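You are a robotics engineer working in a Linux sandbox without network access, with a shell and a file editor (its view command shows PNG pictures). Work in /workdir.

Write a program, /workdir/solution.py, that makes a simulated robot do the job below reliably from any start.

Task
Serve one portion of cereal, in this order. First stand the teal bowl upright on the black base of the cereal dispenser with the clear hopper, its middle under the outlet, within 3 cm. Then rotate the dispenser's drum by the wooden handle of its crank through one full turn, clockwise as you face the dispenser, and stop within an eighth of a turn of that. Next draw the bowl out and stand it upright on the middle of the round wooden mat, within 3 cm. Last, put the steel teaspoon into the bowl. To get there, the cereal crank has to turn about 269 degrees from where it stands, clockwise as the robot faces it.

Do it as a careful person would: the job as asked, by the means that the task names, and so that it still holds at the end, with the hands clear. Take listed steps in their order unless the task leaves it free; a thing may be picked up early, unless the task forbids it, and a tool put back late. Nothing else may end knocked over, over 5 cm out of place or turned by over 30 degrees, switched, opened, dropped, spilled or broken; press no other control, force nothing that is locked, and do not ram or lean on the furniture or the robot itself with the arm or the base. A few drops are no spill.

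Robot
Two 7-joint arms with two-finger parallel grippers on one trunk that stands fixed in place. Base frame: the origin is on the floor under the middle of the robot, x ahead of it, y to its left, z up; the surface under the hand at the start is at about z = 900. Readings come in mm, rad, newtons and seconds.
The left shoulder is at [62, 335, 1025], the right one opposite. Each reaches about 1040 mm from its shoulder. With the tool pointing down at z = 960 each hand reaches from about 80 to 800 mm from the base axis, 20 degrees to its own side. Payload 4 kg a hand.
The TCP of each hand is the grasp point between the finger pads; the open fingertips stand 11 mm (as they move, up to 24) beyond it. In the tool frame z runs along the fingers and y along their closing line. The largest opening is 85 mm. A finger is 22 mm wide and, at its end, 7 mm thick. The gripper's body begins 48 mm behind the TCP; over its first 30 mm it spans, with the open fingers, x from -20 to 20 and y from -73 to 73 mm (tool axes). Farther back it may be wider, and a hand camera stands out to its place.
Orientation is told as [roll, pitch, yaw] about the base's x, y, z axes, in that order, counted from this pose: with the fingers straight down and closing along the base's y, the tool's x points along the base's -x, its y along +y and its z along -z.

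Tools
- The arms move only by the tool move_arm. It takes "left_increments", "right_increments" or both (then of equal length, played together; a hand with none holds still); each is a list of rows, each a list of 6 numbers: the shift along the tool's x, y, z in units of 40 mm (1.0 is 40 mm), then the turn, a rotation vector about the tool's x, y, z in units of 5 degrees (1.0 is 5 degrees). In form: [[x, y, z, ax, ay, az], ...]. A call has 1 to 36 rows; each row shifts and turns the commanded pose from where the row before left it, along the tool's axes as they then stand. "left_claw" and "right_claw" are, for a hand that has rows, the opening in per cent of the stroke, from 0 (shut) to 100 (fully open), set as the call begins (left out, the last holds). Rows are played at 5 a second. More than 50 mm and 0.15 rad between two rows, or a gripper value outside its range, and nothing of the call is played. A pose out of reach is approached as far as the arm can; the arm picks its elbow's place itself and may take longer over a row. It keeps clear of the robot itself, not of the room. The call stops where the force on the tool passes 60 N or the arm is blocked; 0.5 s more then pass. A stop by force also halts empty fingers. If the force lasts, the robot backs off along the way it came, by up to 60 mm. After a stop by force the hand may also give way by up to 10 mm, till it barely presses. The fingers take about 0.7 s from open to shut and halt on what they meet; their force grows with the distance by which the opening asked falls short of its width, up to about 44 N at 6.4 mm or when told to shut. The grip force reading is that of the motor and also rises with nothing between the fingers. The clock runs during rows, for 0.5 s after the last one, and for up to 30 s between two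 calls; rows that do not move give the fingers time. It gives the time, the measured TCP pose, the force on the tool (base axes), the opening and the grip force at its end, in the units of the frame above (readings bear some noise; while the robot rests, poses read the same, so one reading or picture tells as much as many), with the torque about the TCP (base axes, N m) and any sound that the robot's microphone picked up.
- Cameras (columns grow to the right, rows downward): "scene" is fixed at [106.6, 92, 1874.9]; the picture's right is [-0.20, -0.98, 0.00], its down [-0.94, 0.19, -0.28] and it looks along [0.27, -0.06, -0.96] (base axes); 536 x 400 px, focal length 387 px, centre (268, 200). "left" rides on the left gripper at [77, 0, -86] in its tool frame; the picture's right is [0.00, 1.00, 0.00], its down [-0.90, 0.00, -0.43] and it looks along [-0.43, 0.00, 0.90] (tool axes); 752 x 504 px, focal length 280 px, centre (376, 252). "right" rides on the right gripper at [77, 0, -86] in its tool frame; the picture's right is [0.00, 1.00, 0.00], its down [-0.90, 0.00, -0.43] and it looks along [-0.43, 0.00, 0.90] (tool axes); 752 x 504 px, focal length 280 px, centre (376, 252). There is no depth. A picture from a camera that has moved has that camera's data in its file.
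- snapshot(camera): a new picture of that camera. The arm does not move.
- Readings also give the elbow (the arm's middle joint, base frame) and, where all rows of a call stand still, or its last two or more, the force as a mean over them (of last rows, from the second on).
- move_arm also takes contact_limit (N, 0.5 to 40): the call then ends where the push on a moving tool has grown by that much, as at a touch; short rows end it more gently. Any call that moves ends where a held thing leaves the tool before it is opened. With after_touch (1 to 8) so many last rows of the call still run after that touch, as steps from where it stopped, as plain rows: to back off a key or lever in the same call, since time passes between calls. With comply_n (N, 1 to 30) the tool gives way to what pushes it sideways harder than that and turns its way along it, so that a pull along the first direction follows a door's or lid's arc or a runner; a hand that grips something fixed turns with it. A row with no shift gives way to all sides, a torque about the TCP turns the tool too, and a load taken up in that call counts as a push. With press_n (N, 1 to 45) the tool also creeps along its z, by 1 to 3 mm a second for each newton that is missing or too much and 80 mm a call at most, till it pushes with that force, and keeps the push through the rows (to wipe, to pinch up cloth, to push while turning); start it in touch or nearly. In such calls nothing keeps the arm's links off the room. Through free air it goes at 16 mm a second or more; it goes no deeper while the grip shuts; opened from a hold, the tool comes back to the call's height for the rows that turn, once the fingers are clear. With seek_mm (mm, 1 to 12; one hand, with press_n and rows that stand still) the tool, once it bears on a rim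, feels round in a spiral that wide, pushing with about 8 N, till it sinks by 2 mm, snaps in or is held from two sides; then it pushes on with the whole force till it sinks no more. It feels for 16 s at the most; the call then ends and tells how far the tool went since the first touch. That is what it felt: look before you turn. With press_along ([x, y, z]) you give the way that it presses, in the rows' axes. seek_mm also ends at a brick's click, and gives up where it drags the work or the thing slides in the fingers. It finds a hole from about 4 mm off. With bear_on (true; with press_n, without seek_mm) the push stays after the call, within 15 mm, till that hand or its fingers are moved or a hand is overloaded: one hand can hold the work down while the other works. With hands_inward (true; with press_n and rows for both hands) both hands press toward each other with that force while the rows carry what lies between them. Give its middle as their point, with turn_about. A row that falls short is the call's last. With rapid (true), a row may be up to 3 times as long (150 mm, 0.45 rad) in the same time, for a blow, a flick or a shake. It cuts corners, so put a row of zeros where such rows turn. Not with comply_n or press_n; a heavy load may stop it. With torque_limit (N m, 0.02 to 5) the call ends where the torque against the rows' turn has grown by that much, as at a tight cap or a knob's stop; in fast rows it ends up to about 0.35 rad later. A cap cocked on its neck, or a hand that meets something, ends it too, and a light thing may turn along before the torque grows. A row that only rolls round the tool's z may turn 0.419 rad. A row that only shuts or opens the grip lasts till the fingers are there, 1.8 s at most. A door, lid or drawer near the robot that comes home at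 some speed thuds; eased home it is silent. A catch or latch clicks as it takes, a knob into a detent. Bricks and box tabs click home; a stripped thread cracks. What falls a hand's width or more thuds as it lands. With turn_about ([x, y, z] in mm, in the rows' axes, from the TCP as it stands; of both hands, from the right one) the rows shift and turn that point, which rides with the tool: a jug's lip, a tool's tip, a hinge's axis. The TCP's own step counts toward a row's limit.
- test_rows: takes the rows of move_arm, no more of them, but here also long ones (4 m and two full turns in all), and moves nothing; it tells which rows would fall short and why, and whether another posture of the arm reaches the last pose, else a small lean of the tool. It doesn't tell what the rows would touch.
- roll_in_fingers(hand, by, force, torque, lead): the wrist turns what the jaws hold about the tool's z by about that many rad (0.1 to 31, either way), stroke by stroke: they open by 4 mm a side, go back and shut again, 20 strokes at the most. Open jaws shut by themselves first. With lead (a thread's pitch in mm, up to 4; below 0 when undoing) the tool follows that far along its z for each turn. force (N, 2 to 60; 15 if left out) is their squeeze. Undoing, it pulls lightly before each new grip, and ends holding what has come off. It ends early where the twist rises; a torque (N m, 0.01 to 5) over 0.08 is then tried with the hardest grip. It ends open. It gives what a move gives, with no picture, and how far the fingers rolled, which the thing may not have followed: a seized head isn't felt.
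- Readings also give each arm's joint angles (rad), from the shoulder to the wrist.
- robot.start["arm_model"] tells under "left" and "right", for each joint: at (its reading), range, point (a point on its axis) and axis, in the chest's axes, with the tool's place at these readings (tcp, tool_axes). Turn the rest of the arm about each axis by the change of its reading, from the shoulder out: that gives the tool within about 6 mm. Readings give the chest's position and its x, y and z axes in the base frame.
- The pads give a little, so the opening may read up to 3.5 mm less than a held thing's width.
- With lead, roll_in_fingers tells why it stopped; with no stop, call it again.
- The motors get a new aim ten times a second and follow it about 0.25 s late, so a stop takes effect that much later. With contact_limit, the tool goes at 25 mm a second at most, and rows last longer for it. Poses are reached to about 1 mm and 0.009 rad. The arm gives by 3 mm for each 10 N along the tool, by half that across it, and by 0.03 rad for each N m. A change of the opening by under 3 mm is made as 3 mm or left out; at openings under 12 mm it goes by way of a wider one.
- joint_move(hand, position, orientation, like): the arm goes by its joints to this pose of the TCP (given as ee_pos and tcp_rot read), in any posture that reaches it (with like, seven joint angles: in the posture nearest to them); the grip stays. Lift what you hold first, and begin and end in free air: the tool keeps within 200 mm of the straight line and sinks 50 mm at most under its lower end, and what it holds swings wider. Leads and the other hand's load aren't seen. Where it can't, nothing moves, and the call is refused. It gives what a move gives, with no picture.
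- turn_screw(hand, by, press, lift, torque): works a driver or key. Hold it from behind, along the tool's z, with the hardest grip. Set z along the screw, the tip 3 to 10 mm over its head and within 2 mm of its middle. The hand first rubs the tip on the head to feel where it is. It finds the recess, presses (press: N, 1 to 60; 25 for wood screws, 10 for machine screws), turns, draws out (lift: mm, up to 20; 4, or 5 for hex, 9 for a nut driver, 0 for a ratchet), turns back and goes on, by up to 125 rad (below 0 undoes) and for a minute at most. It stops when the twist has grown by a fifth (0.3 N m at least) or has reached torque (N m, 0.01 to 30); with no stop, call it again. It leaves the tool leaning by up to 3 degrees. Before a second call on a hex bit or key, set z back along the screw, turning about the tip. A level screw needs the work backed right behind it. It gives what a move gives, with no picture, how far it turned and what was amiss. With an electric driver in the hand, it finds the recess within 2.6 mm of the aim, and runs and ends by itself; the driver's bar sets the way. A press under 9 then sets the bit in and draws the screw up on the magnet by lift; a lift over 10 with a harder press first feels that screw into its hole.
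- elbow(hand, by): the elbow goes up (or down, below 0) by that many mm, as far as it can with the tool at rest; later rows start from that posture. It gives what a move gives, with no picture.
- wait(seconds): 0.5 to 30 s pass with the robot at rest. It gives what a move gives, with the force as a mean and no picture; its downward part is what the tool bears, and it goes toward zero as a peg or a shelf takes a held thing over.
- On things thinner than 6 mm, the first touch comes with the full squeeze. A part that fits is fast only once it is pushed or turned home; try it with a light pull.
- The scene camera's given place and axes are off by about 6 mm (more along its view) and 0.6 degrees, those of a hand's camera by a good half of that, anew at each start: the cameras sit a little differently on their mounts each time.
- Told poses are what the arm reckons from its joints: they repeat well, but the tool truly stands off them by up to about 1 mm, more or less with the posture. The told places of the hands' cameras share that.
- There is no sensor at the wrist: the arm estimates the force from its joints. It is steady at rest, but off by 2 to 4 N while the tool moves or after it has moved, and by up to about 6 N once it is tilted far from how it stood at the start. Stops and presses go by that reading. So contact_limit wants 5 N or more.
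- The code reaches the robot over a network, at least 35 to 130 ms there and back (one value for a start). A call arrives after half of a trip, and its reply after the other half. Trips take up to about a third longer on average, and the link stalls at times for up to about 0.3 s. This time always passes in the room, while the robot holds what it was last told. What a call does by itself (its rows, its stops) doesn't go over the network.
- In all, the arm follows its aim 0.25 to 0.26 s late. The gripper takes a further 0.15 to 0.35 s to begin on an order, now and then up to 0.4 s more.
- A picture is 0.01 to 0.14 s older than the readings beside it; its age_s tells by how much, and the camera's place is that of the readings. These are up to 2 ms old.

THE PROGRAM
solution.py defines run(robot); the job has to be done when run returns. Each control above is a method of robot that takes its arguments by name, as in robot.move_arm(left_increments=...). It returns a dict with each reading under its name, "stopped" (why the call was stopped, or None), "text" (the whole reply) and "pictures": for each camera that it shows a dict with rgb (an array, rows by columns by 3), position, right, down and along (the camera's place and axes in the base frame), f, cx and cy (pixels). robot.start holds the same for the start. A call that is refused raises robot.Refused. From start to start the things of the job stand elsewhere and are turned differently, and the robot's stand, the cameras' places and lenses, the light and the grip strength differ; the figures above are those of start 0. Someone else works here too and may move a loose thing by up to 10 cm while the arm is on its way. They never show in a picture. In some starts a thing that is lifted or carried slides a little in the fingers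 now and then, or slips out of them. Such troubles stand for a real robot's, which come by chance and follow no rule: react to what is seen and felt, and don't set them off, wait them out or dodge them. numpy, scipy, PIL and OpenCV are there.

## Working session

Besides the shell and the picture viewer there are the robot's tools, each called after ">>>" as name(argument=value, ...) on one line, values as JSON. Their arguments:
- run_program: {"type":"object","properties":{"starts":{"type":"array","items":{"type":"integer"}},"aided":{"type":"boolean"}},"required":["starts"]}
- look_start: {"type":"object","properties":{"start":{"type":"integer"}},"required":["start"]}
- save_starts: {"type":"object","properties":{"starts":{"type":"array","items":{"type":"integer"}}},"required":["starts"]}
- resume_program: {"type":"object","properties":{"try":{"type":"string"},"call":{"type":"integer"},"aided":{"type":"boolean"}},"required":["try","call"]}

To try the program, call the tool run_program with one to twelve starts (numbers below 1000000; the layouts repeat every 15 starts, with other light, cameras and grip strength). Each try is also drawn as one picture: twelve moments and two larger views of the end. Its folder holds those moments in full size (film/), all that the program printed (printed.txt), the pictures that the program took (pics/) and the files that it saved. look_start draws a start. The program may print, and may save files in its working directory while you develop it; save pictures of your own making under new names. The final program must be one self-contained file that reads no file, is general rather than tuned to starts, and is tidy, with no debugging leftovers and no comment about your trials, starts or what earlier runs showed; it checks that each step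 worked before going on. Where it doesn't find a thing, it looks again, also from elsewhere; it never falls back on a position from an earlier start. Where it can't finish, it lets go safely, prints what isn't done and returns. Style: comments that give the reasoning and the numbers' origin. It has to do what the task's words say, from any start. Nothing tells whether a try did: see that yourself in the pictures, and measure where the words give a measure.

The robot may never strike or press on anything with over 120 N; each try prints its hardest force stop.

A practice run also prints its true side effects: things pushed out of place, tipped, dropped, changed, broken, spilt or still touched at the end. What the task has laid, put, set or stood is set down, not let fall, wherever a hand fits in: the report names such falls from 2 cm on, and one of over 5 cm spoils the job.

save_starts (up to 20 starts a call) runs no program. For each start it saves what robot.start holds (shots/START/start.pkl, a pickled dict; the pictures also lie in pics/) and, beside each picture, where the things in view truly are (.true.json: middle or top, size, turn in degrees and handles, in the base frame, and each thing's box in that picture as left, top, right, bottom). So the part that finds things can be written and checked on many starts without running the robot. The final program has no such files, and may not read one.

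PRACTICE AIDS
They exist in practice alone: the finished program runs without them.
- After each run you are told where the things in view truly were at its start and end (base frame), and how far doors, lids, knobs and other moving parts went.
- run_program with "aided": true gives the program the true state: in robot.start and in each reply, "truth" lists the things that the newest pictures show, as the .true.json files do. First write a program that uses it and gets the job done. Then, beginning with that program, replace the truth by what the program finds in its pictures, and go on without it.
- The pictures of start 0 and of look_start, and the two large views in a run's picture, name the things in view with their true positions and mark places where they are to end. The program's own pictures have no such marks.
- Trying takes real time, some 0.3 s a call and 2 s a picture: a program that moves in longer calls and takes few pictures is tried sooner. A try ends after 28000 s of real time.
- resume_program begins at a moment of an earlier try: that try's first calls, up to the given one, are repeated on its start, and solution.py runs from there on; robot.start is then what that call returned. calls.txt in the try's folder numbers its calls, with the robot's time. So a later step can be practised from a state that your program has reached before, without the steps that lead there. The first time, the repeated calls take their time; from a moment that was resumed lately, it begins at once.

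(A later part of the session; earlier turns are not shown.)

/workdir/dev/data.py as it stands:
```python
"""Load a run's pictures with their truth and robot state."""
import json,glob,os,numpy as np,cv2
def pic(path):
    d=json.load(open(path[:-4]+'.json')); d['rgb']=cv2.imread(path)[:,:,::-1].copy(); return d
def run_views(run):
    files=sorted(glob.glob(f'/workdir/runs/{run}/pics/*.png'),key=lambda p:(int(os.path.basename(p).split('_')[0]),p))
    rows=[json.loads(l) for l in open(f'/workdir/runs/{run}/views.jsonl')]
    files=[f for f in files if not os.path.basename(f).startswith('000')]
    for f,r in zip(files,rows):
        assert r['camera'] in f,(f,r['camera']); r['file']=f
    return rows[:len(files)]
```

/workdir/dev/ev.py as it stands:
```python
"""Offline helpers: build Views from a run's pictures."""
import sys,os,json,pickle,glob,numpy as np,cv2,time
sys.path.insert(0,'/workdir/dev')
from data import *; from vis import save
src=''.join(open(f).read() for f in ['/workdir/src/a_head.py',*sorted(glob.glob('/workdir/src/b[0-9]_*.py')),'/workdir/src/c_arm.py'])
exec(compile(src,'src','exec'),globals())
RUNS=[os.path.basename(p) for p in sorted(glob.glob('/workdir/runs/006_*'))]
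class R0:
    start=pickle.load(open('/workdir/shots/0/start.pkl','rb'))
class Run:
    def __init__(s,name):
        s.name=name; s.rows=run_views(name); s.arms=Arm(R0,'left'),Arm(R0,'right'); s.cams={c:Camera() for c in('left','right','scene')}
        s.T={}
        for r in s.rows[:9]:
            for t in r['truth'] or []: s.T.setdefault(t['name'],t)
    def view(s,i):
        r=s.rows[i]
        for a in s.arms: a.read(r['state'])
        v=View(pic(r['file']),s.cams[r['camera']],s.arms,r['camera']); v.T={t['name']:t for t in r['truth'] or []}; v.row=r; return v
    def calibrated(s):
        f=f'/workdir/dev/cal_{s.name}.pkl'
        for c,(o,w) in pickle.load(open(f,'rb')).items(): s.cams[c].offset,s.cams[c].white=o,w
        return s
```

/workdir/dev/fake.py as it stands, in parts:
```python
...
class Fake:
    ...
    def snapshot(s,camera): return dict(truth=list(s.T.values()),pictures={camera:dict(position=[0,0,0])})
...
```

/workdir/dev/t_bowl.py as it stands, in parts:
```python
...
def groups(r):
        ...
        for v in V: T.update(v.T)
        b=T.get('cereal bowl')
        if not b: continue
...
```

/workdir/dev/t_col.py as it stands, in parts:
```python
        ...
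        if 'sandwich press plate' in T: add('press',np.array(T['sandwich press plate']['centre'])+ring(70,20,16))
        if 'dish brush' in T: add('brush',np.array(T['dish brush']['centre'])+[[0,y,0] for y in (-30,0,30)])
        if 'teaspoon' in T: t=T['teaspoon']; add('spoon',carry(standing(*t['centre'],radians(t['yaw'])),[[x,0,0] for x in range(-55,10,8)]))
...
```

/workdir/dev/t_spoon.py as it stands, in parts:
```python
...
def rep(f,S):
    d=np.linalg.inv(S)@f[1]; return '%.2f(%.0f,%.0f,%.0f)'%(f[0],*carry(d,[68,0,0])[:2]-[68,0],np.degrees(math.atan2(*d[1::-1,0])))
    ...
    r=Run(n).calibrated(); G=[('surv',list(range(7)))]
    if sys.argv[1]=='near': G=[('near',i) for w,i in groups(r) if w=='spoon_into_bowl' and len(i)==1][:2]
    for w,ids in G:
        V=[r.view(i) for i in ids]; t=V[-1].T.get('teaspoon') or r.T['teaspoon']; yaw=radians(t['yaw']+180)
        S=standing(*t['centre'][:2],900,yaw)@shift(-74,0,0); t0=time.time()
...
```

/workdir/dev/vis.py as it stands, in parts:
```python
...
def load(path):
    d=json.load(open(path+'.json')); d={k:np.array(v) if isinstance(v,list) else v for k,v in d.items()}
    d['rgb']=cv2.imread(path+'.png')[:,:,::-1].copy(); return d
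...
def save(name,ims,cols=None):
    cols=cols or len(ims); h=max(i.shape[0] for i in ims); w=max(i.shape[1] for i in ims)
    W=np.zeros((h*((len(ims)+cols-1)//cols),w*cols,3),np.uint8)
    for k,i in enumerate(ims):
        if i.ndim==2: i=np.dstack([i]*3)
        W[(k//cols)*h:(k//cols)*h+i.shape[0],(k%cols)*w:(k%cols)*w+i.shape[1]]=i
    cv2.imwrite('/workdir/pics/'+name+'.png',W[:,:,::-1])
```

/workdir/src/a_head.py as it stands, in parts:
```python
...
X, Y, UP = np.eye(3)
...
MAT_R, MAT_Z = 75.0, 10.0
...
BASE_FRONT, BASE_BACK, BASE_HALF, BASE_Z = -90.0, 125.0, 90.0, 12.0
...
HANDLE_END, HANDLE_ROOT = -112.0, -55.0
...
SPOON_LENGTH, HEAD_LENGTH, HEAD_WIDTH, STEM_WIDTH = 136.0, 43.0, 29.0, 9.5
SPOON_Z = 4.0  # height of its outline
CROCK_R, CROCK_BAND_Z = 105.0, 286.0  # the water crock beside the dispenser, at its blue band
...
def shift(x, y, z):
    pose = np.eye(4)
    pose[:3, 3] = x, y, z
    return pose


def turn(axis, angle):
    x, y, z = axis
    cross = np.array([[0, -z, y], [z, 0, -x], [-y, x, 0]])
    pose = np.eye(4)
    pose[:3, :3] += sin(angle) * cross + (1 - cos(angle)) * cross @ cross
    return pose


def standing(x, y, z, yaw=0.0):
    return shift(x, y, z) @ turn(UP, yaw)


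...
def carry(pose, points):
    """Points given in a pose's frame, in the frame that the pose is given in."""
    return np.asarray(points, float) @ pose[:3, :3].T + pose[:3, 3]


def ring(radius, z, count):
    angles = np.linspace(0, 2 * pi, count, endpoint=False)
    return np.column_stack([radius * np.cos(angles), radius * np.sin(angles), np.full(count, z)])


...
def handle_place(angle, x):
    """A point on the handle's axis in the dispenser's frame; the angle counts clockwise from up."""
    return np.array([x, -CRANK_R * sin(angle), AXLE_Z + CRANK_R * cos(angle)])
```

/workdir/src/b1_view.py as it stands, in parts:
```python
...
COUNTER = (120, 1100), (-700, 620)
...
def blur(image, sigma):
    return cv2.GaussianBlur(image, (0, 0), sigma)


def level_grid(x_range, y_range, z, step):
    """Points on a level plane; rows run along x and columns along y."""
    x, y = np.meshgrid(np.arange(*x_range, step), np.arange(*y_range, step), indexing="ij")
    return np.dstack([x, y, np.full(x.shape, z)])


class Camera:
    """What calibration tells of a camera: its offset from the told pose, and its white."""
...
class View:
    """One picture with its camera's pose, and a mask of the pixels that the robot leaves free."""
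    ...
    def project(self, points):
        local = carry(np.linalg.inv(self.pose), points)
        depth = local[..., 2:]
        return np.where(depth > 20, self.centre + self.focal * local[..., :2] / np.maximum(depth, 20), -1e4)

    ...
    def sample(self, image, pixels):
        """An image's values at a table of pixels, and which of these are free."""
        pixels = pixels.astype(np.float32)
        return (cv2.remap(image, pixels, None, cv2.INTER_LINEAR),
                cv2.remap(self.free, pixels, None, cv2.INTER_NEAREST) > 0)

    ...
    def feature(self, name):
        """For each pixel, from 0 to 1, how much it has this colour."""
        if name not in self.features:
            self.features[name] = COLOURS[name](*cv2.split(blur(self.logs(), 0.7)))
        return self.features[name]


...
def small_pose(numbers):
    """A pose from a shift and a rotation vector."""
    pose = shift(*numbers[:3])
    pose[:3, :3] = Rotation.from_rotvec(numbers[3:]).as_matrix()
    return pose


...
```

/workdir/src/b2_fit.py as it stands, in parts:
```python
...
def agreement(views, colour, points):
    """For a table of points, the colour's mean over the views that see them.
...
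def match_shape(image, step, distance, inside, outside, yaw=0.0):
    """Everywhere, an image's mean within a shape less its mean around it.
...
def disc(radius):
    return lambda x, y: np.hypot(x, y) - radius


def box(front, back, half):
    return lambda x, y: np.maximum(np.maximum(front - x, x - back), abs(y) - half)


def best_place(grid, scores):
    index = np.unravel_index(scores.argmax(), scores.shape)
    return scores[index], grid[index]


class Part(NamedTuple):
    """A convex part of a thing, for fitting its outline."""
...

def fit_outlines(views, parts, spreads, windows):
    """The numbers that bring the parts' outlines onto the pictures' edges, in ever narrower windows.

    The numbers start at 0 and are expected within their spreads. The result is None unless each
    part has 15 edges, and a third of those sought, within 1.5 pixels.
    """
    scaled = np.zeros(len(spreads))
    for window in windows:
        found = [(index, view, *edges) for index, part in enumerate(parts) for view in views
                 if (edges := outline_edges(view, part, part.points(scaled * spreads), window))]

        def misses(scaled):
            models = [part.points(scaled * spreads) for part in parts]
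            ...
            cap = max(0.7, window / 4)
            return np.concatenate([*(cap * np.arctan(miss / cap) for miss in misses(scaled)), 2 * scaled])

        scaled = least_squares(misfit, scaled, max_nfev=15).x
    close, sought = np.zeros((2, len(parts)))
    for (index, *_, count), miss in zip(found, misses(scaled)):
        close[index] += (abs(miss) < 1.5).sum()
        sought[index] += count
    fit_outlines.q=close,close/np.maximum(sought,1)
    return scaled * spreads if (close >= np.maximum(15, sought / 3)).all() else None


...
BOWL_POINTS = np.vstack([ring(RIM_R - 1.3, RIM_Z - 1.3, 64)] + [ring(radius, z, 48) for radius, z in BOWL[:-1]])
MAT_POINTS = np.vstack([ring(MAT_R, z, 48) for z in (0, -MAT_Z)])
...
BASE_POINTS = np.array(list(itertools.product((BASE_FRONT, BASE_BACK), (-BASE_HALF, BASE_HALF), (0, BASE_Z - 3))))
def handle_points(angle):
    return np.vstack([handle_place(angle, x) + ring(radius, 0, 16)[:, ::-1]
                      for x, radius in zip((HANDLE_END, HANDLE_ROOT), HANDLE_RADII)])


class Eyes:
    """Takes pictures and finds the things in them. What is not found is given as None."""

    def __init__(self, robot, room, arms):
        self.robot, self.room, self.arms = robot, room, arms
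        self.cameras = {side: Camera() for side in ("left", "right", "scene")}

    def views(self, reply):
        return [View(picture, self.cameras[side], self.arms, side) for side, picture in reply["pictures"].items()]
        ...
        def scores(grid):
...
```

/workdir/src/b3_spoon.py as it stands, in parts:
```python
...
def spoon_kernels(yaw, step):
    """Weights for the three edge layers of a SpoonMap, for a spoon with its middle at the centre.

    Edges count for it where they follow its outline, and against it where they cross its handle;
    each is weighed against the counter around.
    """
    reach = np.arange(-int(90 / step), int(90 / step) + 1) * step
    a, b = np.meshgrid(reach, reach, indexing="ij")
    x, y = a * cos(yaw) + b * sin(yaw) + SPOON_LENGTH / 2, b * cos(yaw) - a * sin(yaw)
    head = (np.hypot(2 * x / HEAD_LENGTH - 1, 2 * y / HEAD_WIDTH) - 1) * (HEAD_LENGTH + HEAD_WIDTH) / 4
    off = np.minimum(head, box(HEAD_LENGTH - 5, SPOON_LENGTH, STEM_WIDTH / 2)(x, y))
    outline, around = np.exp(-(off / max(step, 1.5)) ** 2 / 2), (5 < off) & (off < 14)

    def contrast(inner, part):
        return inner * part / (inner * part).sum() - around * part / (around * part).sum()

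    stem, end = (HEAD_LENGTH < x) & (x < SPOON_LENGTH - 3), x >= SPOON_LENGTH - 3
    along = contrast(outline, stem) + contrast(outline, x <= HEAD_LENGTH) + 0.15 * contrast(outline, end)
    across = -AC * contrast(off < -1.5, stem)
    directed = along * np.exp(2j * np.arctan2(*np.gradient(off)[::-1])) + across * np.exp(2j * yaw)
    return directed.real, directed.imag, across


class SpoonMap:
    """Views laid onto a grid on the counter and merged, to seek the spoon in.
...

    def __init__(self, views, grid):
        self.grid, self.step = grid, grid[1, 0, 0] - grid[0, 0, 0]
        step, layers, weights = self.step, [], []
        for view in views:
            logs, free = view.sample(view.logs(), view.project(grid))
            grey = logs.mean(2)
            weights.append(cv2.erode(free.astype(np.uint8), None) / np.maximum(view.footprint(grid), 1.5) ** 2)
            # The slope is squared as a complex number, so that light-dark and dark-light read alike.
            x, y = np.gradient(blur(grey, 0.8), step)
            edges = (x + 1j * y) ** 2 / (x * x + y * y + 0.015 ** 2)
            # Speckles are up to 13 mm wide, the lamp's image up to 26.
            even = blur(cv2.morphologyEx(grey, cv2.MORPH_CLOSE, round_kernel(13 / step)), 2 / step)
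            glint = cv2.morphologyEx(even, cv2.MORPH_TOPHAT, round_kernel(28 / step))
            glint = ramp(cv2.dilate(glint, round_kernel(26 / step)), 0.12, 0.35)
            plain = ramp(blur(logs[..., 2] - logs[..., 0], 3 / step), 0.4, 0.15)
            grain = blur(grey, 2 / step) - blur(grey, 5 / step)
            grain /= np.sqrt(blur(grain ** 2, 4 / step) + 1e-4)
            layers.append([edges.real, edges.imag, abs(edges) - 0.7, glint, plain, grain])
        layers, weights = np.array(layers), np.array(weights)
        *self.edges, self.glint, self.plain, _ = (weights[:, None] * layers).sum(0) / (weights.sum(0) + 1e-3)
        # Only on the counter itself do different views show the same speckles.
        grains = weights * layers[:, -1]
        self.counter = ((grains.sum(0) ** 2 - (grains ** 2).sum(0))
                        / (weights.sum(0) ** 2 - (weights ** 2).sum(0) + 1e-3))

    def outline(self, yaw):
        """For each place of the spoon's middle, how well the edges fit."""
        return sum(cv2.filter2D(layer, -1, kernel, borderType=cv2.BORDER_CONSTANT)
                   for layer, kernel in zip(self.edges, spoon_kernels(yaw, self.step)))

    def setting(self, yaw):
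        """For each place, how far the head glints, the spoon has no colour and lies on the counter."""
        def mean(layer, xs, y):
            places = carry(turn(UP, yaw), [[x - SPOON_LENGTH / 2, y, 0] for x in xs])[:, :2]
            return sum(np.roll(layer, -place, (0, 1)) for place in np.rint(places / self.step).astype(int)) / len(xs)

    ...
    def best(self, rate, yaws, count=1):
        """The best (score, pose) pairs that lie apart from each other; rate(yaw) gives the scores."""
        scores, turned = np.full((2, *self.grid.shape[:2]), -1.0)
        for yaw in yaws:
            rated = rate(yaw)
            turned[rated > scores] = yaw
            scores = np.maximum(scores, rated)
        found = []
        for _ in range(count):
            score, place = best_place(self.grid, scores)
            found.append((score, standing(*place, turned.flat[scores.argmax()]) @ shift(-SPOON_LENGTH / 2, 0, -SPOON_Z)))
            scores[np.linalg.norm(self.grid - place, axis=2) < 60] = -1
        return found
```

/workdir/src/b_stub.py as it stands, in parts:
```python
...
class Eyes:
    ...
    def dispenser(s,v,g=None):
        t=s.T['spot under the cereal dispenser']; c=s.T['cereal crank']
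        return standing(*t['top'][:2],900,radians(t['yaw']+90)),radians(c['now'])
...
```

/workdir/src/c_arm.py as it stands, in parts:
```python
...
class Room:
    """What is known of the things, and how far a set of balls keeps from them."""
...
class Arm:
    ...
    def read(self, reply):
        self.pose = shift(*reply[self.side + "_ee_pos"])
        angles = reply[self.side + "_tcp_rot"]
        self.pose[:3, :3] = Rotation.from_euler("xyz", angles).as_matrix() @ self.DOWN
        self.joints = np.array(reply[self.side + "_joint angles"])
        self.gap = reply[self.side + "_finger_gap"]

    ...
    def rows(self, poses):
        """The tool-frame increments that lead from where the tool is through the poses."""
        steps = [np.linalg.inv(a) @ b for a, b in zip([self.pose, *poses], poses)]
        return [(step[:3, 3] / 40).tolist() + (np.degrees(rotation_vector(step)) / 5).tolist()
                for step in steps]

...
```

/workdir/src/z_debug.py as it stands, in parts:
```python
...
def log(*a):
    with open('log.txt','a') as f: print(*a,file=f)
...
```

View /workdir/pics/m.png

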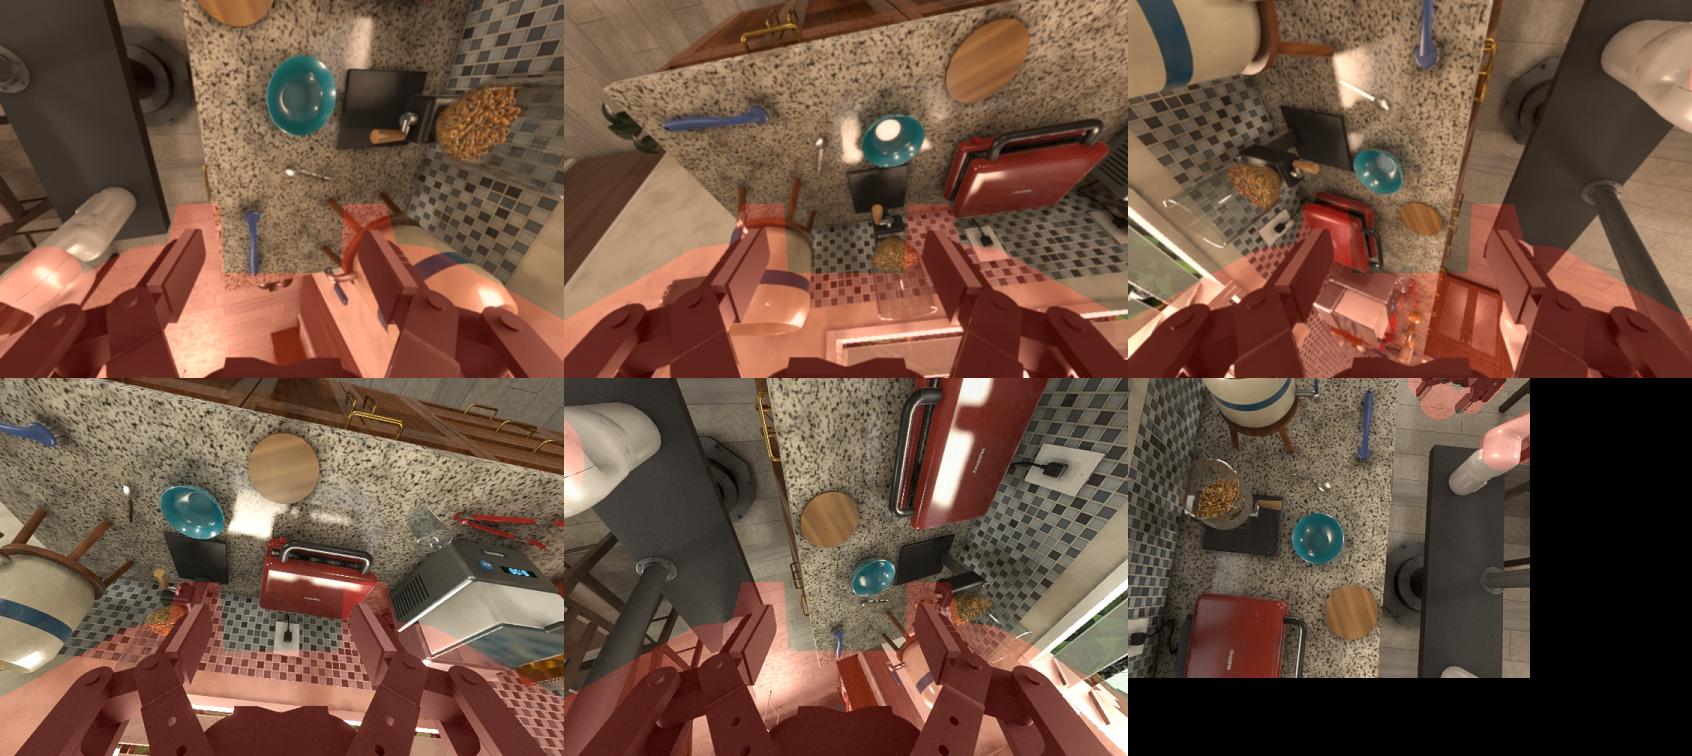

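```bash
cd /workdir/dev && cat > t_crop.py <<'E'
from ev import *
from t_bowl import groups
ims=[]
for n in RUNS:
    r=Run(n).calibrated()
    ids=[i for w,i in groups(r) if w=='look_at' and 'spoon' in r.rows[i[0]]['who']]
    for i in (ids[0] if ids else []):
        v=r.view(i); b=v.T['cereal bowl']; t=v.T.get('teaspoon')
        g=level_grid((-100,100),(-100,100),950,0.8)+[*b['centre'][:2],0]
        a,f=v.sample(v.rgb,v.project(g)); a=a.copy(); a[~f]//=2
        cv2.putText(a,'%s/%d'%(n[-2:],i),(2,10),0,.35,(255,255,0)); ims.append(a)
    if ids: print(n,t and (np.array(t['centre'])-b['centre'],t['tilt']))
save('m',ims,6)
import json
for k in range(15):
    T={}
    for f in glob.glob(f'/workdir/shots/{k}/pics/*.true.json'):
        d=json.load(open(f)); 
        for t in (d if isinstance(d,list) else d['things']): T[t['name']]=t
    t=T['spot under the cereal dispenser']; D=np.linalg.inv(standing(*t['top'][:2],900,radians(t['yaw']+90)))
    print(k,*[(n,carry(D,T[n]['centre'])[:2].round().tolist()) for n in ('teaspoon','trivet','cereal bowl','dish brush') if n in T], [n for n in T if n not in ('teaspoon','trivet','cereal bowl','dish brush') and 'cer' not in n and 'crock' not in n and 'draw' not in n])
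E
python t_crop.py
```

```text
006_start16 (array([-28.,   3.,  14.]), 26)
006_start17 (array([-29.,   4.,  13.]), 28)
006_start18 (array([27., -9., 12.]), 27)
006_start20 (array([-11., -29.,  14.]), 27)
006_start21 (array([15., 25., 13.]), 28)
006_start23 (array([-23.,  16.,  13.]), 27)
006_start24 (array([-36.,   6.,  11.]), 145)
006_start25 (array([-16.,  20.,  11.]), 28)
0 ('teaspoon', [-237.0, -174.0]) ('trivet', [-305.0, 243.0]) ('cereal bowl', [-299.0, 45.0]) ('dish brush', [-320.0, -340.0]) ['sandwich press switch', 'sandwich press plate', 'sandwich press']
1 ('teaspoon', [-223.0, -99.0]) ('trivet', [-272.0, 258.0]) ('cereal bowl', [-288.0, 51.0]) ('dish brush', [-320.0, -340.0]) ['sandwich press switch', 'sandwich press plate', 'sandwich press']
2 ('teaspoon', [-337.0, -144.0]) ('trivet', [-292.0, 395.0]) ('cereal bowl', [-267.0, 100.0]) ('dish brush', [-320.0, -340.0]) ['sandwich press switch', 'sandwich press plate', 'sandwich press', 'measuring beaker']
3 ('teaspoon', [-161.0, -153.0]) ('trivet', [-324.0, 222.0]) ('cereal bowl', [-210.0, 31.0]) ('dish brush', [-320.0, -340.0]) ['sandwich press switch', 'sandwich press plate']
4 ('teaspoon', [-24.0, -167.0]) ('trivet', [-295.0, 236.0]) ('cereal bowl', [-278.0, 2.0]) ('dish brush', [-320.0, -340.0]) ['sandwich press switch', 'sandwich press plate', 'measuring beaker']
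5 ('teaspoon', [-357.0, -113.0]) ('trivet', [-316.0, 395.0]) ('cereal bowl', [-312.0, 150.0]) ('dish brush', [-320.0, -340.0]) ['sandwich press switch', 'sandwich press plate', 'sandwich press', 'measuring beaker']
6 ('teaspoon', [-198.0, -178.0]) ('trivet', [-254.0, 152.0]) ('cereal bowl', [-268.0, -25.0]) ('dish brush', [-320.0, -340.0]) []
7 ('teaspoon', [-332.0, -60.0]) ('trivet', [-261.0, 420.0]) ('cereal bowl', [-304.0, 194.0]) ('dish brush', [-320.0, -340.0]) ['sandwich press switch', 'sandwich press plate', 'sandwich press', 'measuring beaker']
8 ('teaspoon', [-213.0, -111.0]) ('trivet', [-296.0, 347.0]) ('cereal bowl', [-267.0, 57.0]) ('dish brush', [-320.0, -340.0]) ['sandwich press switch', 'sandwich press plate', 'sandwich press', 'sandwich press plug']
9 ('teaspoon', [-213.0, -236.0]) ('trivet', [-264.0, 304.0]) ('cereal bowl', [-243.0, -5.0]) ('dish brush', [-320.0, -340.0]) ['sandwich press switch', 'sandwich press plate', 'sandwich press']
10 ('teaspoon', [-173.0, -161.0]) ('trivet', [-274.0, 353.0]) ('cereal bowl', [-236.0, 64.0]) ('dish brush', [-320.0, -340.0]) ['sandwich press switch', 'sandwich press plate', 'sandwich press', 'measuring beaker']
11 ('teaspoon', [-340.0, -22.0]) ('trivet', [-289.0, 276.0]) ('cereal bowl', [-209.0, 38.0]) ('dish brush', [-320.0, -340.0]) ['sandwich press switch', 'sandwich press plate', 'measuring beaker']
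12 ('teaspoon', [-234.0, -167.0]) ('trivet', [-243.0, 276.0]) ('cereal bowl', [-215.0, 14.0]) ('dish brush', [-320.0, -340.0]) ['sandwich press switch', 'measuring beaker']
13 ('teaspoon', [-203.0, -193.0]) ('trivet', [-282.0, 199.0]) ('cereal bowl', [-272.0, -10.0]) ('dish brush', [-320.0, -340.0]) ['sandwich press switch', 'sandwich press plate']
14 ('teaspoon', [-230.0, -354.0]) ('trivet', [-250.0, 318.0]) ('cereal bowl', [-247.0, 106.0]) ('dish brush', [-320.0, -340.0]) ['sandwich press switch']
```

View /workdir/pics/m.png

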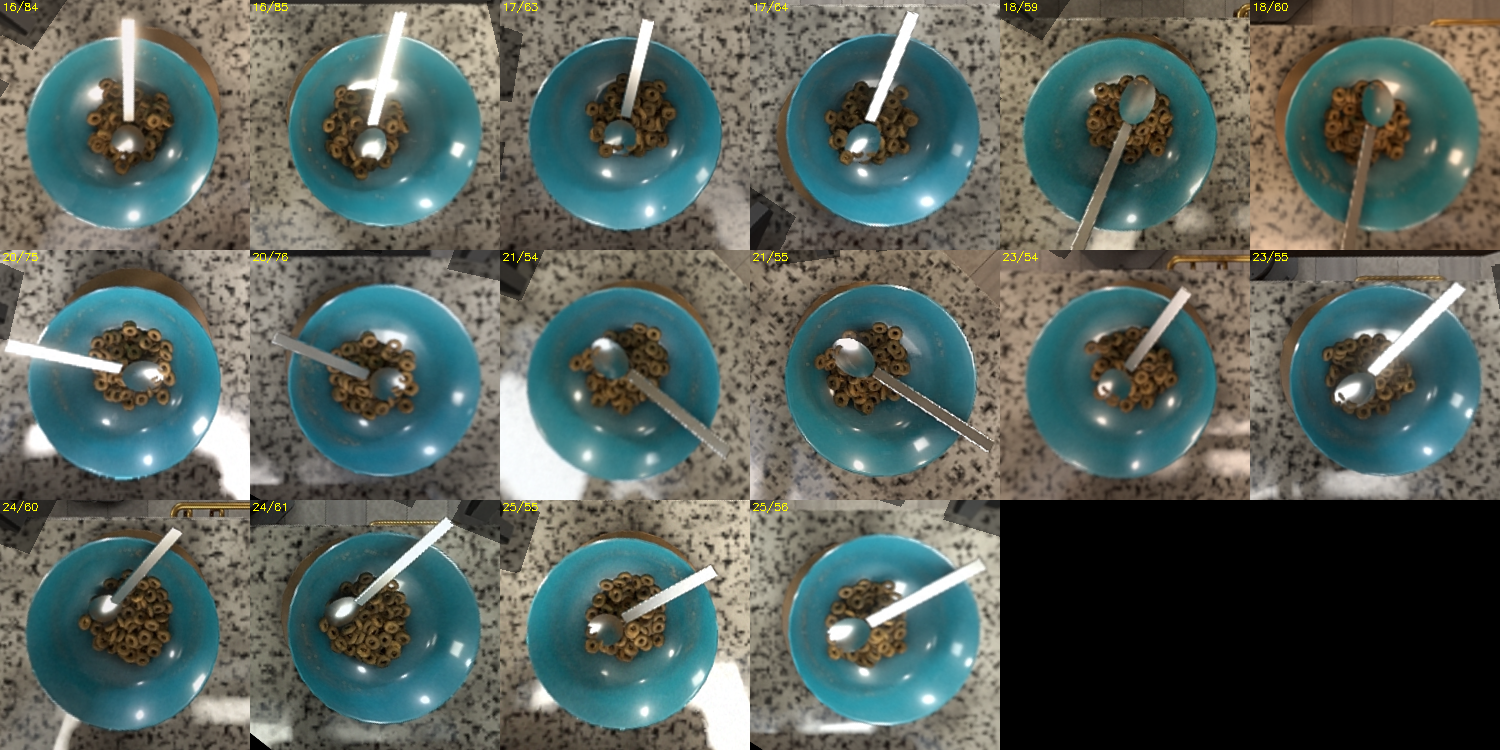

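```bash
cd /workdir && grep -n -B6 -m1 REFUSED runs/006_start26/log.txt | cut -c1-330; grep -h REFUSED runs/00[567]*/log.txt | cut -d' ' -f2- | cut -c1-200 | sort | uniq -c; grep -h TROUBLE runs/00[567]*/log.txt | cut -c1-120 | sort | uniq -c; grep -h " test " runs/00[567]*/log.txt | grep -v "every row is in reach" | cut -c1-300 | head; cat dev/fake.py; cat src/x_spoon.py
```

```text
129-125 snap right (' bowl', [703.0, -158.0, 942.0], 0) ('spoon', [370.0, -180.0, 903.0], 0)
130-126 snap scene (' bowl', [703.0, -158.0, 942.0], 0) ('spoon', [370.0, -180.0, 903.0], 0)
131-127 snap left (' bowl', [703.0, -158.0, 942.0], 0) ('spoon', [370.0, -180.0, 903.0], 0)
132-128 snap right (' bowl', [703.0, -158.0, 942.0], 0) ('spoon', [370.0, -180.0, 903.0], 0)
133-129 snap scene (' bowl', [703.0, -158.0, 942.0], 0) ('spoon', [370.0, -180.0, 903.0], 0)
134-130 joint_move move_bowl begin right t 280.0 real 720 [442.1, -14.6, 1374.7] F [0.5, -1.7, 0.2] gap 30.1 q [0.0, -0.0, -0.2, 1.3, -0.8, 1.2, -1.1] dq 0.10 
135:131 joint_move REFUSED it found no way there; nothing moved
      6 joint_move REFUSED it found no way there; nothing moved
      8 TROUBLE the fingers did not shut on the spoon's handle
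      1 TROUBLE the left arm was stopped (stopped in row 13 (left hand): the held thing left the tool; the commanded pose is now
      1 TROUBLE the left arm was stopped (stopped in row 5 (left hand): the held thing left the tool; the commanded pose is now 
      6 TROUBLE the right arm cannot swing there (it found no way there; nothing moved)
"""Kinematic stand-in for the robot, to check the planner offline with the truth stub."""
import sys,pickle,json,os,time,numpy as np
os.chdir('/tmp'); G={}; exec(open('/workdir/solution.py').read(),G)
from scipy.spatial.transform import Rotation
class Fake:
    class Refused(Exception): pass
    def __init__(s,n):
        s.start=pickle.load(open(f'/workdir/shots/{n}/start.pkl','rb')); T={}
        for c in ['scene','left','right']:
            for t in json.load(open(f'/workdir/shots/{n}/pics/000_{c}.true.json'))['things']: T.setdefault(t['name'],t)
        sp=T['crock spigot']; yaw=T['spot under the cereal dispenser']['yaw']; F=G['standing'](*sp['pivot'][:2],0,np.radians(yaw+90))
        T['water crock']=dict(name='water crock',centre=G['carry'](F,[129,0,0]),yaw=yaw); T['sandwich press plate']=dict(name='sandwich press plate',handles=[G['carry'](F,[-27,680,0])])
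        s.T=T; s.start['truth']=list(T.values()); s.state={k:v for k,v in s.start.items() if k not in('pictures','text')}
        s.A={h:G['Arm'](s,h) for h in ('left','right')}; s.held=None
    def put(s,h,q):
        P=s.A[h].chain(q)[0]; s.state=dict(s.state)
        s.state[h+'_joint angles']=q.tolist(); s.state[h+'_ee_pos']=P[:3,3].round(1).tolist(); s.state[h+'_tcp_rot']=Rotation.from_matrix(P[:3,:3]@np.diag([-1,1,-1])).as_euler('xyz').tolist(); s.A[h].read(s.state)
    def joint_move(s,hand,position,orientation,like): s.put(hand,np.array(like)); return s.state
    def test_rows(s,**k): return {'text':'every row is in reach'}
    def snapshot(s,camera): return dict(truth=list(s.T.values()),pictures={camera:dict(position=[0,0,0])})
    def move_arm(s,**k):
        h='left' if 'left_increments' in k else 'right'; a=s.A[h]; P=a.pose; q=a.joints
        for r in k[h+'_increments']:
            assert np.linalg.norm(r[:3])*40<=50 and np.radians(np.linalg.norm(r[3:])*5)<=.15
            D=np.eye(4); D[:3,3]=np.array(r[:3])*40; D[:3,:3]=Rotation.from_rotvec(np.radians(r[3:])*5).as_matrix(); P=P@D
            n=a.solve(q,P); q=q if n is None else n
        s.put(h,q)
        if h+'_claw' in k:
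            g=k[h+'_claw']*.85; z=a.pose[2,3]
            if g==0 and z>935: g=2.7; s.held=True
            elif g==0: g=7
            elif g<19: g=20; s.T['cereal crank']['now']=360
            elif s.held:
                s.held=None; c=a.pose[:3,3]+(83 if a.pose[2,2]>-.85 else 69)*G['unit'](a.pose[:3,2]*[1,1,0]); s.T['cereal bowl'].update(centre=c,foot_top_z=[911])
            s.state[h+'_finger_gap']=g
        return s.state
for n in map(int,sys.argv[1:]):
    if os.path.exists('log.txt'): os.remove('log.txt')
    print('==',n); t=time.time(); J=G['Job']; ob=J.begin
    def b(self,o,need=15.,ob=ob):
        t=time.time(); r=ob(self,o,need)
        if len(r)>2: print('   ',r[0].side,[np.degrees(x).round().tolist() if isinstance(x,(float,tuple)) and len(np.atleast_1d(x))<3 else (np.degrees(np.arcsin(x[0,2])).round(),x[0,0].round()) if isinstance(x,np.ndarray) else x for x in r[2:]],'%.1fs'%(time.time()-t))
        return r
    J.begin=b; G['ATTEMPTS']=1; G['run'](Fake(n)); J.begin=ob; print('   %.1f s'%(time.time()-t), open('log.txt').read().count('joint_move'),'swings')


def run(robot):
    job=Job(robot); room=job.room; eyes=job.eyes
    for arm in job.arms:
        x, y, _ = arm.pose[:3, 3]
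        lifted = shift(min(x, 330) - x, 0, 0) @ raised(arm.pose, room.top + 400 - arm.pose[2, 3])
        arm.move([shift(0, 0, 60) @ arm.pose, lifted], rest=0, strict=False)
    job.rest(); eyes.look('left','right','scene')
    room.dispenser,room.crank=eyes.dispenser(0); room.crock,room.press=eyes.crock(0),eyes.press(0)
    room.bowl=eyes.mat(0)
    arm,path,grip,yaw,via=job.begin(job.spoon_options(eyes.spoon(0)))
    room.bowl=None
    log('lean',np.degrees(np.arcsin(grip[0,2])))
    V=[(70,0,0,None),(70,-1,0,None),(70,-2.5,0,None),(70,0,0,6),(70,0,7,None),(70,-1,7,None),(55,0,0,None),(55,-1,0,None),(90,-1,0,None),(70,1,0,None),(70,0,7,6)]
    order=list(np.random.default_rng(int(abs(arm.pose[1,3]))).permutation(len(V)))*2
    def rel():
        t=eyes.T['teaspoon']; return np.round(carry(np.linalg.inv(arm.pose),t['centre']),0).tolist(),t['tilt'],t['foot_top_z']
    for i in order:
        hold,dz,ask,press=V[i]
        try:
            arm.fingers(SPOON_GAP); eyes.look(arm.side); spoon=eyes.spoon(0)
            if eyes.T['teaspoon']['tilt']>10: log('spoon tilted',eyes.T['teaspoon'])
            hand=spoon@shift(hold,0,0)@grip
            arm.move([raised(hand,40),raised(hand,9)],step=20)
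            arm.move([raised(hand,-5)],step=1.5,rest=0,touch=5); z0=arm.pose[2,3]
            if dz: arm.move([raised(arm.pose,dz)],rest=1)
            k={arm.side+'_increments':[[0.]*6]*7,arm.side+'_claw':100*ask/85}
            if press: k['press_n']=press
            r=robot.move_arm(**k); arm.read(r); g0=arm.gap; z1=arm.pose[2,3]; F=r[arm.side+'_ft_force']; gf=r[arm.side+'_grip_force']
            res='miss'; low=arm.pose; more=''
            if 3<g0<14:
                try:
                    res='lost-lift'; arm.move([raised(low,45)],step=8)
                    res='lost-tilt'; up=arm.pose
                    c=carry(spoon,[hold,0,45]); R=shift(*c)@turn(spoon[:3,1],-radians(30))@shift(*-c)
                    arm.move([shift(-30,0,10)@up,shift(0,0,25)@R@up],step=25)
                    eyes.look(arm.side); more=(rel(),arm.gap)
                    arm.move([up,raised(low,2)],step=15); res='ok'
                except Trouble as e: more=str(e)[:80]
            log('TRIAL',V[i],res,'z0 %.1f z1 %.1f gap %.1f'%(z0,z1,g0),F,gf,more)
            arm.fingers(SPOON_GAP); arm.move([raised(hand,50)],step=20)
        except Trouble as e:
            log('trouble',e); arm.move([raised(arm.pose,30)])
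```

```bash
cd /workdir && python - <<'E'
s=open('src/b3_spoon.py').read()
s=s.replace('''    def __init__(self, views, grid):
        self.grid, self.step = grid, grid[1, 0, 0] - grid[0, 0, 0]
        step, layers, weights = self.step, [], []
''','''    def __init__(self, views, pose, x_range, y_range, step):
        self.pose, self.grid, self.step = pose, level_grid(x_range, y_range, SPOON_Z, step), step
        grid, layers, weights = carry(pose, self.grid), [], []
''')
s=s.replace('''            found.append((score, standing(*place, turned.flat[scores.argmax()]) @ shift(-SPOON_LENGTH / 2, 0, -SPOON_Z)))
''','''            middle = self.pose @ standing(*place[:2], 0, turned.flat[scores.argmax()])
            found.append((score, middle @ shift(-SPOON_LENGTH / 2, 0, 0)))
''')
open('src/b3_spoon.py','w').write(s)
E
cd dev; cat > t_near.py <<'E'
from ev import *
import ev
from t_bowl import groups
from t_spoon import rep
np.set_printoptions(suppress=True,precision=2,linewidth=200)
P={}
for n in RUNS[int(sys.argv[1])::2]:
    r=Run(n).calibrated(); G=[i for w,i in groups(r) if w=='spoon_into_bowl' and len(i)==1][:2]
    for ids in G:
        V=[r.view(i) for i in ids]; t=V[-1].T.get('teaspoon') or r.T['teaspoon']; S=standing(*t['centre'][:2],900,radians(t['yaw']+180))@shift(-74,0,0)
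        for ac in (.3,.6,1.):
            ev.AC=ac; o=[]
            for g in (shift(4,-3,0),shift(0,100,0),shift(0,-100,0),standing(68,-68,0,pi/2),standing(40,60,0,-1.)):
                M=SpoonMap(V,S@g,(-50,186),(-50,50),1.); f=M.best(M.outline,np.radians(range(-14,15,2)))[0]; o.append(f)
            P.setdefault(ac,[]).append([f[0] for f in o])
            if ac==.6: print(n[-2:],rep(o[0],S),np.array([f[0] for f in o[1:]]))
for ac,a in P.items(): a=np.array(a); print(ac,np.sort(a[:,0])[:4],np.sort(a[:,1:].ravel())[-6:])
E
AC=1 python t_near.py 0 > far.txt & AC=1 python t_near.py 1; wait; cat far.txt
```

```text
17 1.26(1,-0,-0) [0.49 0.57 0.56 0.61]
17 0.98(1,-0,-0) [0.66 0.55 0.51 0.58]
20 1.30(1,0,-0) [0.61 0.54 0.51 0.55]
20 1.16(0,-0,-0) [0.65 0.36 0.43 0.46]
24 1.43(3,-1,-0) [0.5  0.49 0.77 0.63]
24 1.11(2,-2,-0) [0.46 0.48 0.54 0.49]
0.3 [0.85 1.   1.02 1.11] [0.55 0.56 0.58 0.58 0.58 0.64]
0.6 [0.98 1.11 1.16 1.26] [0.61 0.61 0.63 0.65 0.66 0.77]
1.0 [1.16 1.24 1.41 1.45] [0.69 0.71 0.71 0.74 0.77 0.94]
16 1.10(-0,1,-0) [0.5  0.5  0.55 0.47]
16 1.08(1,1,-0) [0.52 0.55 0.53 0.5 ]
18 1.24(3,-0,-0) [0.77 0.52 0.62 0.56]
18 1.10(3,-1,-0) [0.61 0.53 0.58 0.47]
21 1.13(2,-2,0) [0.53 0.5  0.63 0.62]
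21 1.16(3,-2,0) [0.49 0.46 0.55 0.57]
23 1.08(1,-0,-0) [0.62 0.66 0.52 0.48]
23 1.09(2,0,-0) [0.62 0.52 0.57 0.59]
25 1.22(1,1,0) [0.61 0.54 0.65 0.64]
25 0.83(1,1,2) [0.46 0.5  0.38 0.5 ]
0.3 [0.77 0.94 0.97 0.99] [0.57 0.57 0.58 0.61 0.61 0.71]
0.6 [0.83 1.08 1.08 1.09] [0.62 0.63 0.64 0.65 0.66 0.77]
1.0 [0.92 1.17 1.18 1.19] [0.72 0.72 0.73 0.74 0.85 0.86]
```

```bash
cd /workdir && python - <<'E'
s=open('src/b3_spoon.py').read()
s=s.replace("across = -AC * contrast","across = -contrast")
open('src/b3_spoon.py','w').write(s)
s=open('src/b2_fit.py').read()
i=s.index("class Eyes:")
head,eyes=s[:i].rstrip()+"\n\n\n",s[i:]
head=head.replace('''def fit_outlines(views, parts, spreads, windows):''','''def fit_outlines(views, parts, spreads, windows, least=15):''')
head=head.replace("part has 15 edges, and a third of those sought, within 1.5 pixels.","part has the least number of edges, and a third of those sought, within 1.5 pixels.")
head=head.replace("    fit_outlines.q=close,close/np.maximum(sought,1)\n","    log('fit', parts[0].colour, close, (close / np.maximum(sought, 1)).round(2), (scaled * spreads).round(2))\n").replace("np.maximum(15, sought / 3)","np.maximum(least, sought / 3)")
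open('src/b2_fit.py','w').write(head)
open('src/b4_eyes.py','w').write(eyes)
E
sed -i '/calibrate.res = /d' src/b1_view.py
cat > src/b4_eyes.py <<'E'
# ------------------------------------------------------------------ the eyes

class Eyes:
    """Takes pictures and finds the things in them. What is not found is given as None.

    Most finders take a guess to fit from; without one they first search the whole counter.
    """

    def __init__(self, robot, room, arms):
        self.robot, self.room, self.arms = robot, room, arms
        self.cameras = {side: Camera() for side in ("left", "right", "scene")}

    def look(self, *sides):
        """New views from these cameras, or from all."""
        return [View(self.robot.snapshot(camera=side)["pictures"][side], self.cameras[side], self.arms, side)
                for side in sides or self.cameras]

    def counter(self, height, step=4.0):
        return level_grid(*COUNTER, self.room.top + height, step)

    def dispenser(self, views, guess=None):
        """The dispenser's pose and its crank's angle."""
        if guess is None:
            # The cereal in the hopper tells where it stands, the base and the handle how it is turned.
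            grid = self.counter(BASE_Z)
            dark = agreement(views, "dark", grid)
            cereal = blur(agreement(views, "wood", self.counter(235)), 5)
            candidates = []
            for yaw in np.radians(range(0, 360, 5)):
                base = match_shape(dark, 4, box(BASE_FRONT, BASE_BACK, BASE_HALF), (-50, -4), (4, 24), yaw)
                score, (x, y, _) = best_place(grid, base + 0.5 * cereal)
                pose = standing(x, y, self.room.top, yaw)
                candidates.append((score + 0.2 * self.handle(views, pose)[0], pose))
            guess = max(candidates, key=lambda candidate: candidate[0])[1]

        def pose(numbers):
            return guess @ standing(numbers[0], numbers[1], 0, numbers[2])

        base = Part("dark", lambda numbers: carry(pose(numbers), BASE_POINTS), cover="teal")
        numbers = fit_outlines(views, [base], [15, 15, 0.1], (20, 8, 4))
        if numbers is None:
            return None
        guess = pose(numbers)
        angle = self.handle(views, guess)[1]
        handle = Part("wood", lambda numbers: carry(pose(numbers), handle_points(angle + numbers[3])))
        numbers = fit_outlines(views, [base, handle], [5, 5, 0.03, 0.2], (5, 3))
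        return None if numbers is None else (pose(numbers), angle + numbers[3])

    def handle(self, views, dispenser):
        """How well the crank's handle shows at its likeliest angle, and that angle."""
        angles = np.radians(range(0, 360, 5))
        axes = np.array([[handle_place(angle, x) for x in np.linspace(HANDLE_END, HANDLE_ROOT, 8)]
                         for angle in angles])
        spots = axes[:, :, None] + ring(6, 0, 6)[:, ::-1]
        scores = agreement(views, "wood", carry(dispenser, spots.reshape(len(angles), -1, 3))).mean(1)
        return scores.max(), angles[scores.argmax()]

    def bowl(self, views, guess=None):
        """The pose of a standing bowl."""
        if guess is None:
            grid = self.counter(RIM_Z)
            scores = match_shape(agreement(views, "teal", grid), 4, disc(RIM_R), (-30, -3), (8, 30))
            guess = shift(*best_place(grid, scores)[1] - [0, 0, RIM_Z - 5])
        return self.fit_bowl(views, guess, guess @ shift(0, 0, RIM_Z), [25, 25, 6, 0.03, 0.03, 0], (30, 12, 5, 3))

    def held_bowl(self, views, guess, tool):
        """The pose of a bowl in the fingers, where it can slide and swing only between the pads."""
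        return self.fit_bowl(views, guess, tool @ shift(0, 0, 11), [4, 1, 5, 0.05, 0.15, 0.05], (20, 8, 3, 2))

    def fit_bowl(self, views, guess, pivot, spreads, windows):
        def pose(numbers):
            return pivot @ small_pose(numbers) @ np.linalg.inv(pivot) @ guess

        rim = Part("teal", lambda numbers: carry(pose(numbers), BOWL_POINTS), trusted=64)
        numbers = fit_outlines(views, [rim], spreads, windows, least=30)
        return None if numbers is None else pose(numbers)

    def mat(self, views, guess=None):
        """The middle of the mat's top."""
        if guess is None:
            grid = self.counter(MAT_Z)
            scores = match_shape(agreement(views, "wood", grid), 4, disc(MAT_R), (-75, -3), (5, 30))
            guess = best_place(grid, scores)[1]
        edge = Part("wood", lambda numbers: MAT_POINTS + guess + [*numbers, 0], cover="teal")
        numbers = fit_outlines(views, [edge], [20, 20], (15, 6, 3), least=35)
        return None if numbers is None else guess + [*numbers, 0]

    def crock(self, views, yaw):
        """The pose of the water crock, an obstacle, told by the blue band round its belly."""
        def scores(grid):
            total = 0
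            for view in views:
                toward = view.pose[:3, 3] - grid
                for angle in np.arctan2(toward[..., 1], toward[..., 0]) + np.linspace(-1, 1, 7)[:, None, None]:
                    band = grid + CROCK_R * np.dstack([np.cos(angle), np.sin(angle), 0 * angle])
                    # Nothing on the robot is blue, so even the parts of a picture near it count.
                    for height, weight in ((-8, 1), (8, 1), (-19, -1), (19, -1)):
                        blue, _ = view.sample(view.feature("blue"), view.project(band + height * UP))
                        total = total + weight / 14 * blue
            return total

        grid = self.counter(CROCK_BAND_Z, 10)
        x, y, z = best_place(grid, scores(grid))[1]
        grid = level_grid((x - 15, x + 15), (y - 15, y + 15), z, 2)
        # A view that shows the whole band adds 1 to the score.
        score, (x, y, _) = best_place(grid, scores(grid))
        log('crock', score)
        return standing(x, y, self.room.top, yaw) if score > 0.8 else None

    def press(self, views, yaw):
        """The pose of the red sandwich press, an obstacle, taken as a box with rounded corners."""
        grid = self.counter(112)
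        scores = match_shape(agreement(views, "red", grid), 4, box(-115, 115, 150), (-50, -4), (4, 40), yaw)
        guess = standing(*best_place(grid, scores)[1][:2], self.room.top, yaw)
        corners = np.vstack([ring(21, z, 16) + [x, y, 0] for x in (-87, 96) for y in (-128, 128) for z in (16, 112)])

        def pose(numbers):
            return guess @ standing(numbers[0], numbers[1], 0, numbers[2])

        body = Part("red", lambda numbers: carry(pose(numbers), corners))
        numbers = fit_outlines(views, [body], [30, 30, 0.1], (40, 15, 6, 3))
        return None if numbers is None else pose(numbers)

    def spoon_candidates(self, views):
        """The likeliest (score, pose) pairs for a spoon lying before or beside the dispenser."""
        chart = SpoonMap(views, self.room.dispenser, (-500, 180), (-560, 520), 2.0)
        return chart.best(lambda yaw: chart.outline(yaw) * chart.setting(yaw), np.radians(range(0, 360, 5)), 6)

    def spoon(self, views, guess):
        """The pose of a spoon that lies near a guess, from close by."""
        chart = SpoonMap(views, guess, (-50, SPOON_LENGTH + 50), (-50, 50), 1.0)
        (score, pose), = chart.best(chart.outline, np.radians(range(-14, 15, 2)))
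        log('spoon near', score, (np.linalg.inv(guess) @ pose)[:2, 3].round(1), carry(pose, [74, 0, 0]).round(1))
        # The spoon scores 1 to 1.6, chance patterns in the bare counter 0.5 to 0.8.
        return pose if score > 0.88 else None

    def spoon_in_bowl(self, views, bowl):
        """Whether the spoon's handle crosses the bowl's wall, as a stripe that lacks its colour."""
        stripe = np.array([[-x, y, -x / 2] for y in (0, -11, 11) for x in np.linspace(5, 27, 9)])
        table = np.array([carry(bowl @ turn(UP, azimuth) @ standing(RIM_R - 2, 0, RIM_Z + 2, skew), stripe)
                          for azimuth in np.radians(range(0, 360, 2)) for skew in np.radians(range(-30, 31, 10))])
        middle, left, right = agreement(views, "teal", table).reshape(-1, 3, 9).transpose(1, 0, 2)
        score = (np.minimum(left.mean(1), right.mean(1)) - middle.max(1)).max()
        log('stripe', score)
        return score > 0.4


E
cat > dev/t_x.py <<'E'
from ev import *
import ev
from t_bowl import groups
for n in RUNS:
    r=Run(n).calibrated(); E=Eyes(None,Room(),r.arms); o=[]
    def lg(*a):
        if a[0]=='stripe': o.append('%.2f'%a[1])
        if a[0]=='fit': ev.q=a
    ev.log=lg
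    for w,ids in groups(r):
        if (w=='look_at' and 'spoon' in r.rows[ids[0]]['who']) or w=='check_mat':
            o.append('|'+w[:4])
            for i in ids:
                v=r.view(i); b=v.T.get('cereal bowl')
                if not b: continue
                B=E.bowl([v],shift(*b['centre'][:2],910))
                if B is None: o.append('none%d'%ev.q[2][0]); continue
                E.spoon_in_bowl([v],B)
    ids=[i for i,x in enumerate(r.rows) if x['who'].endswith('turn_crank')][:2]
    V=[r.view(i) for i in ids]; B=E.bowl(V); b=V[1].T.get('cereal bowl') or V[0].T['cereal bowl']
    print(n[-2:],*o,'| crank',None if B is None else (B[:2,3]-b['centre'][:2]).round(1),ev.q[2:4])
E
cd dev; echo "log=lambda *a: None" >> ev.py; python t_x.py
```

```text
16 |chec 0.07 none0 -0.02 |look 0.14 0.10 | crank [3.7 1.8] (array([56.]), array([0.6]))
17 |chec -0.00 none7 -0.02 |look 0.28 0.36 | crank [10.8  2.3] (array([44.]), array([0.6]))
18 |chec -0.00 none16 0.00 |look 0.70 0.78 | crank [6.7 0.1] (array([46.]), array([0.6]))
20 |chec -0.01 none0 none12 |look 0.26 0.72 | crank [2.3 0.4] (array([52.]), array([0.5]))
21 |chec 0.15 none9 -0.01 |look 0.95 0.78 | crank [15.6 -8.6] (array([44.]), array([0.8]))src:318: RuntimeWarning: invalid value encountered in scalar divide
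Traceback (most recent call last):
  File "/workdir/dev/t_x.py", line 20, in <module>
    V=[r.view(i) for i in ids]; B=E.bowl(V); b=V[1].T.get('cereal bowl') or V[0].T['cereal bowl']
                                  ~~~~~~^^^
  File "src", line 598, in bowl
  File "src", line 332, in match_shape
cv2.error: OpenCV(4.12.0) :-1: error: (-5:Bad argument) in function 'filter2D'
> Overload resolution failed:
>  - src is not a numpy array, neither a scalar
>  - Expected Ptr<cv::UMat> for argument 'src'
```

```bash
cd /workdir/dev && cat > t_x.py <<'E'
from ev import *
from t_bowl import groups
ims=[]
for n in RUNS:
    r=Run(n).calibrated()
    ids=[i for w,i in groups(r) if w=='look_at' and 'spoon' in r.rows[i[0]]['who']]
    for i in (ids[0] if ids else []):
        v=r.view(i); b=v.T['cereal bowl']
        g=level_grid((-90,90),(-90,90),960,1.)+[*b['centre'][:2],0]
        ims.append((v.sample(v.feature('teal'),v.project(g))[0]*255).astype(np.uint8))
save('m',ims,8)
E
python t_x.py
```

```text
(no output)
```

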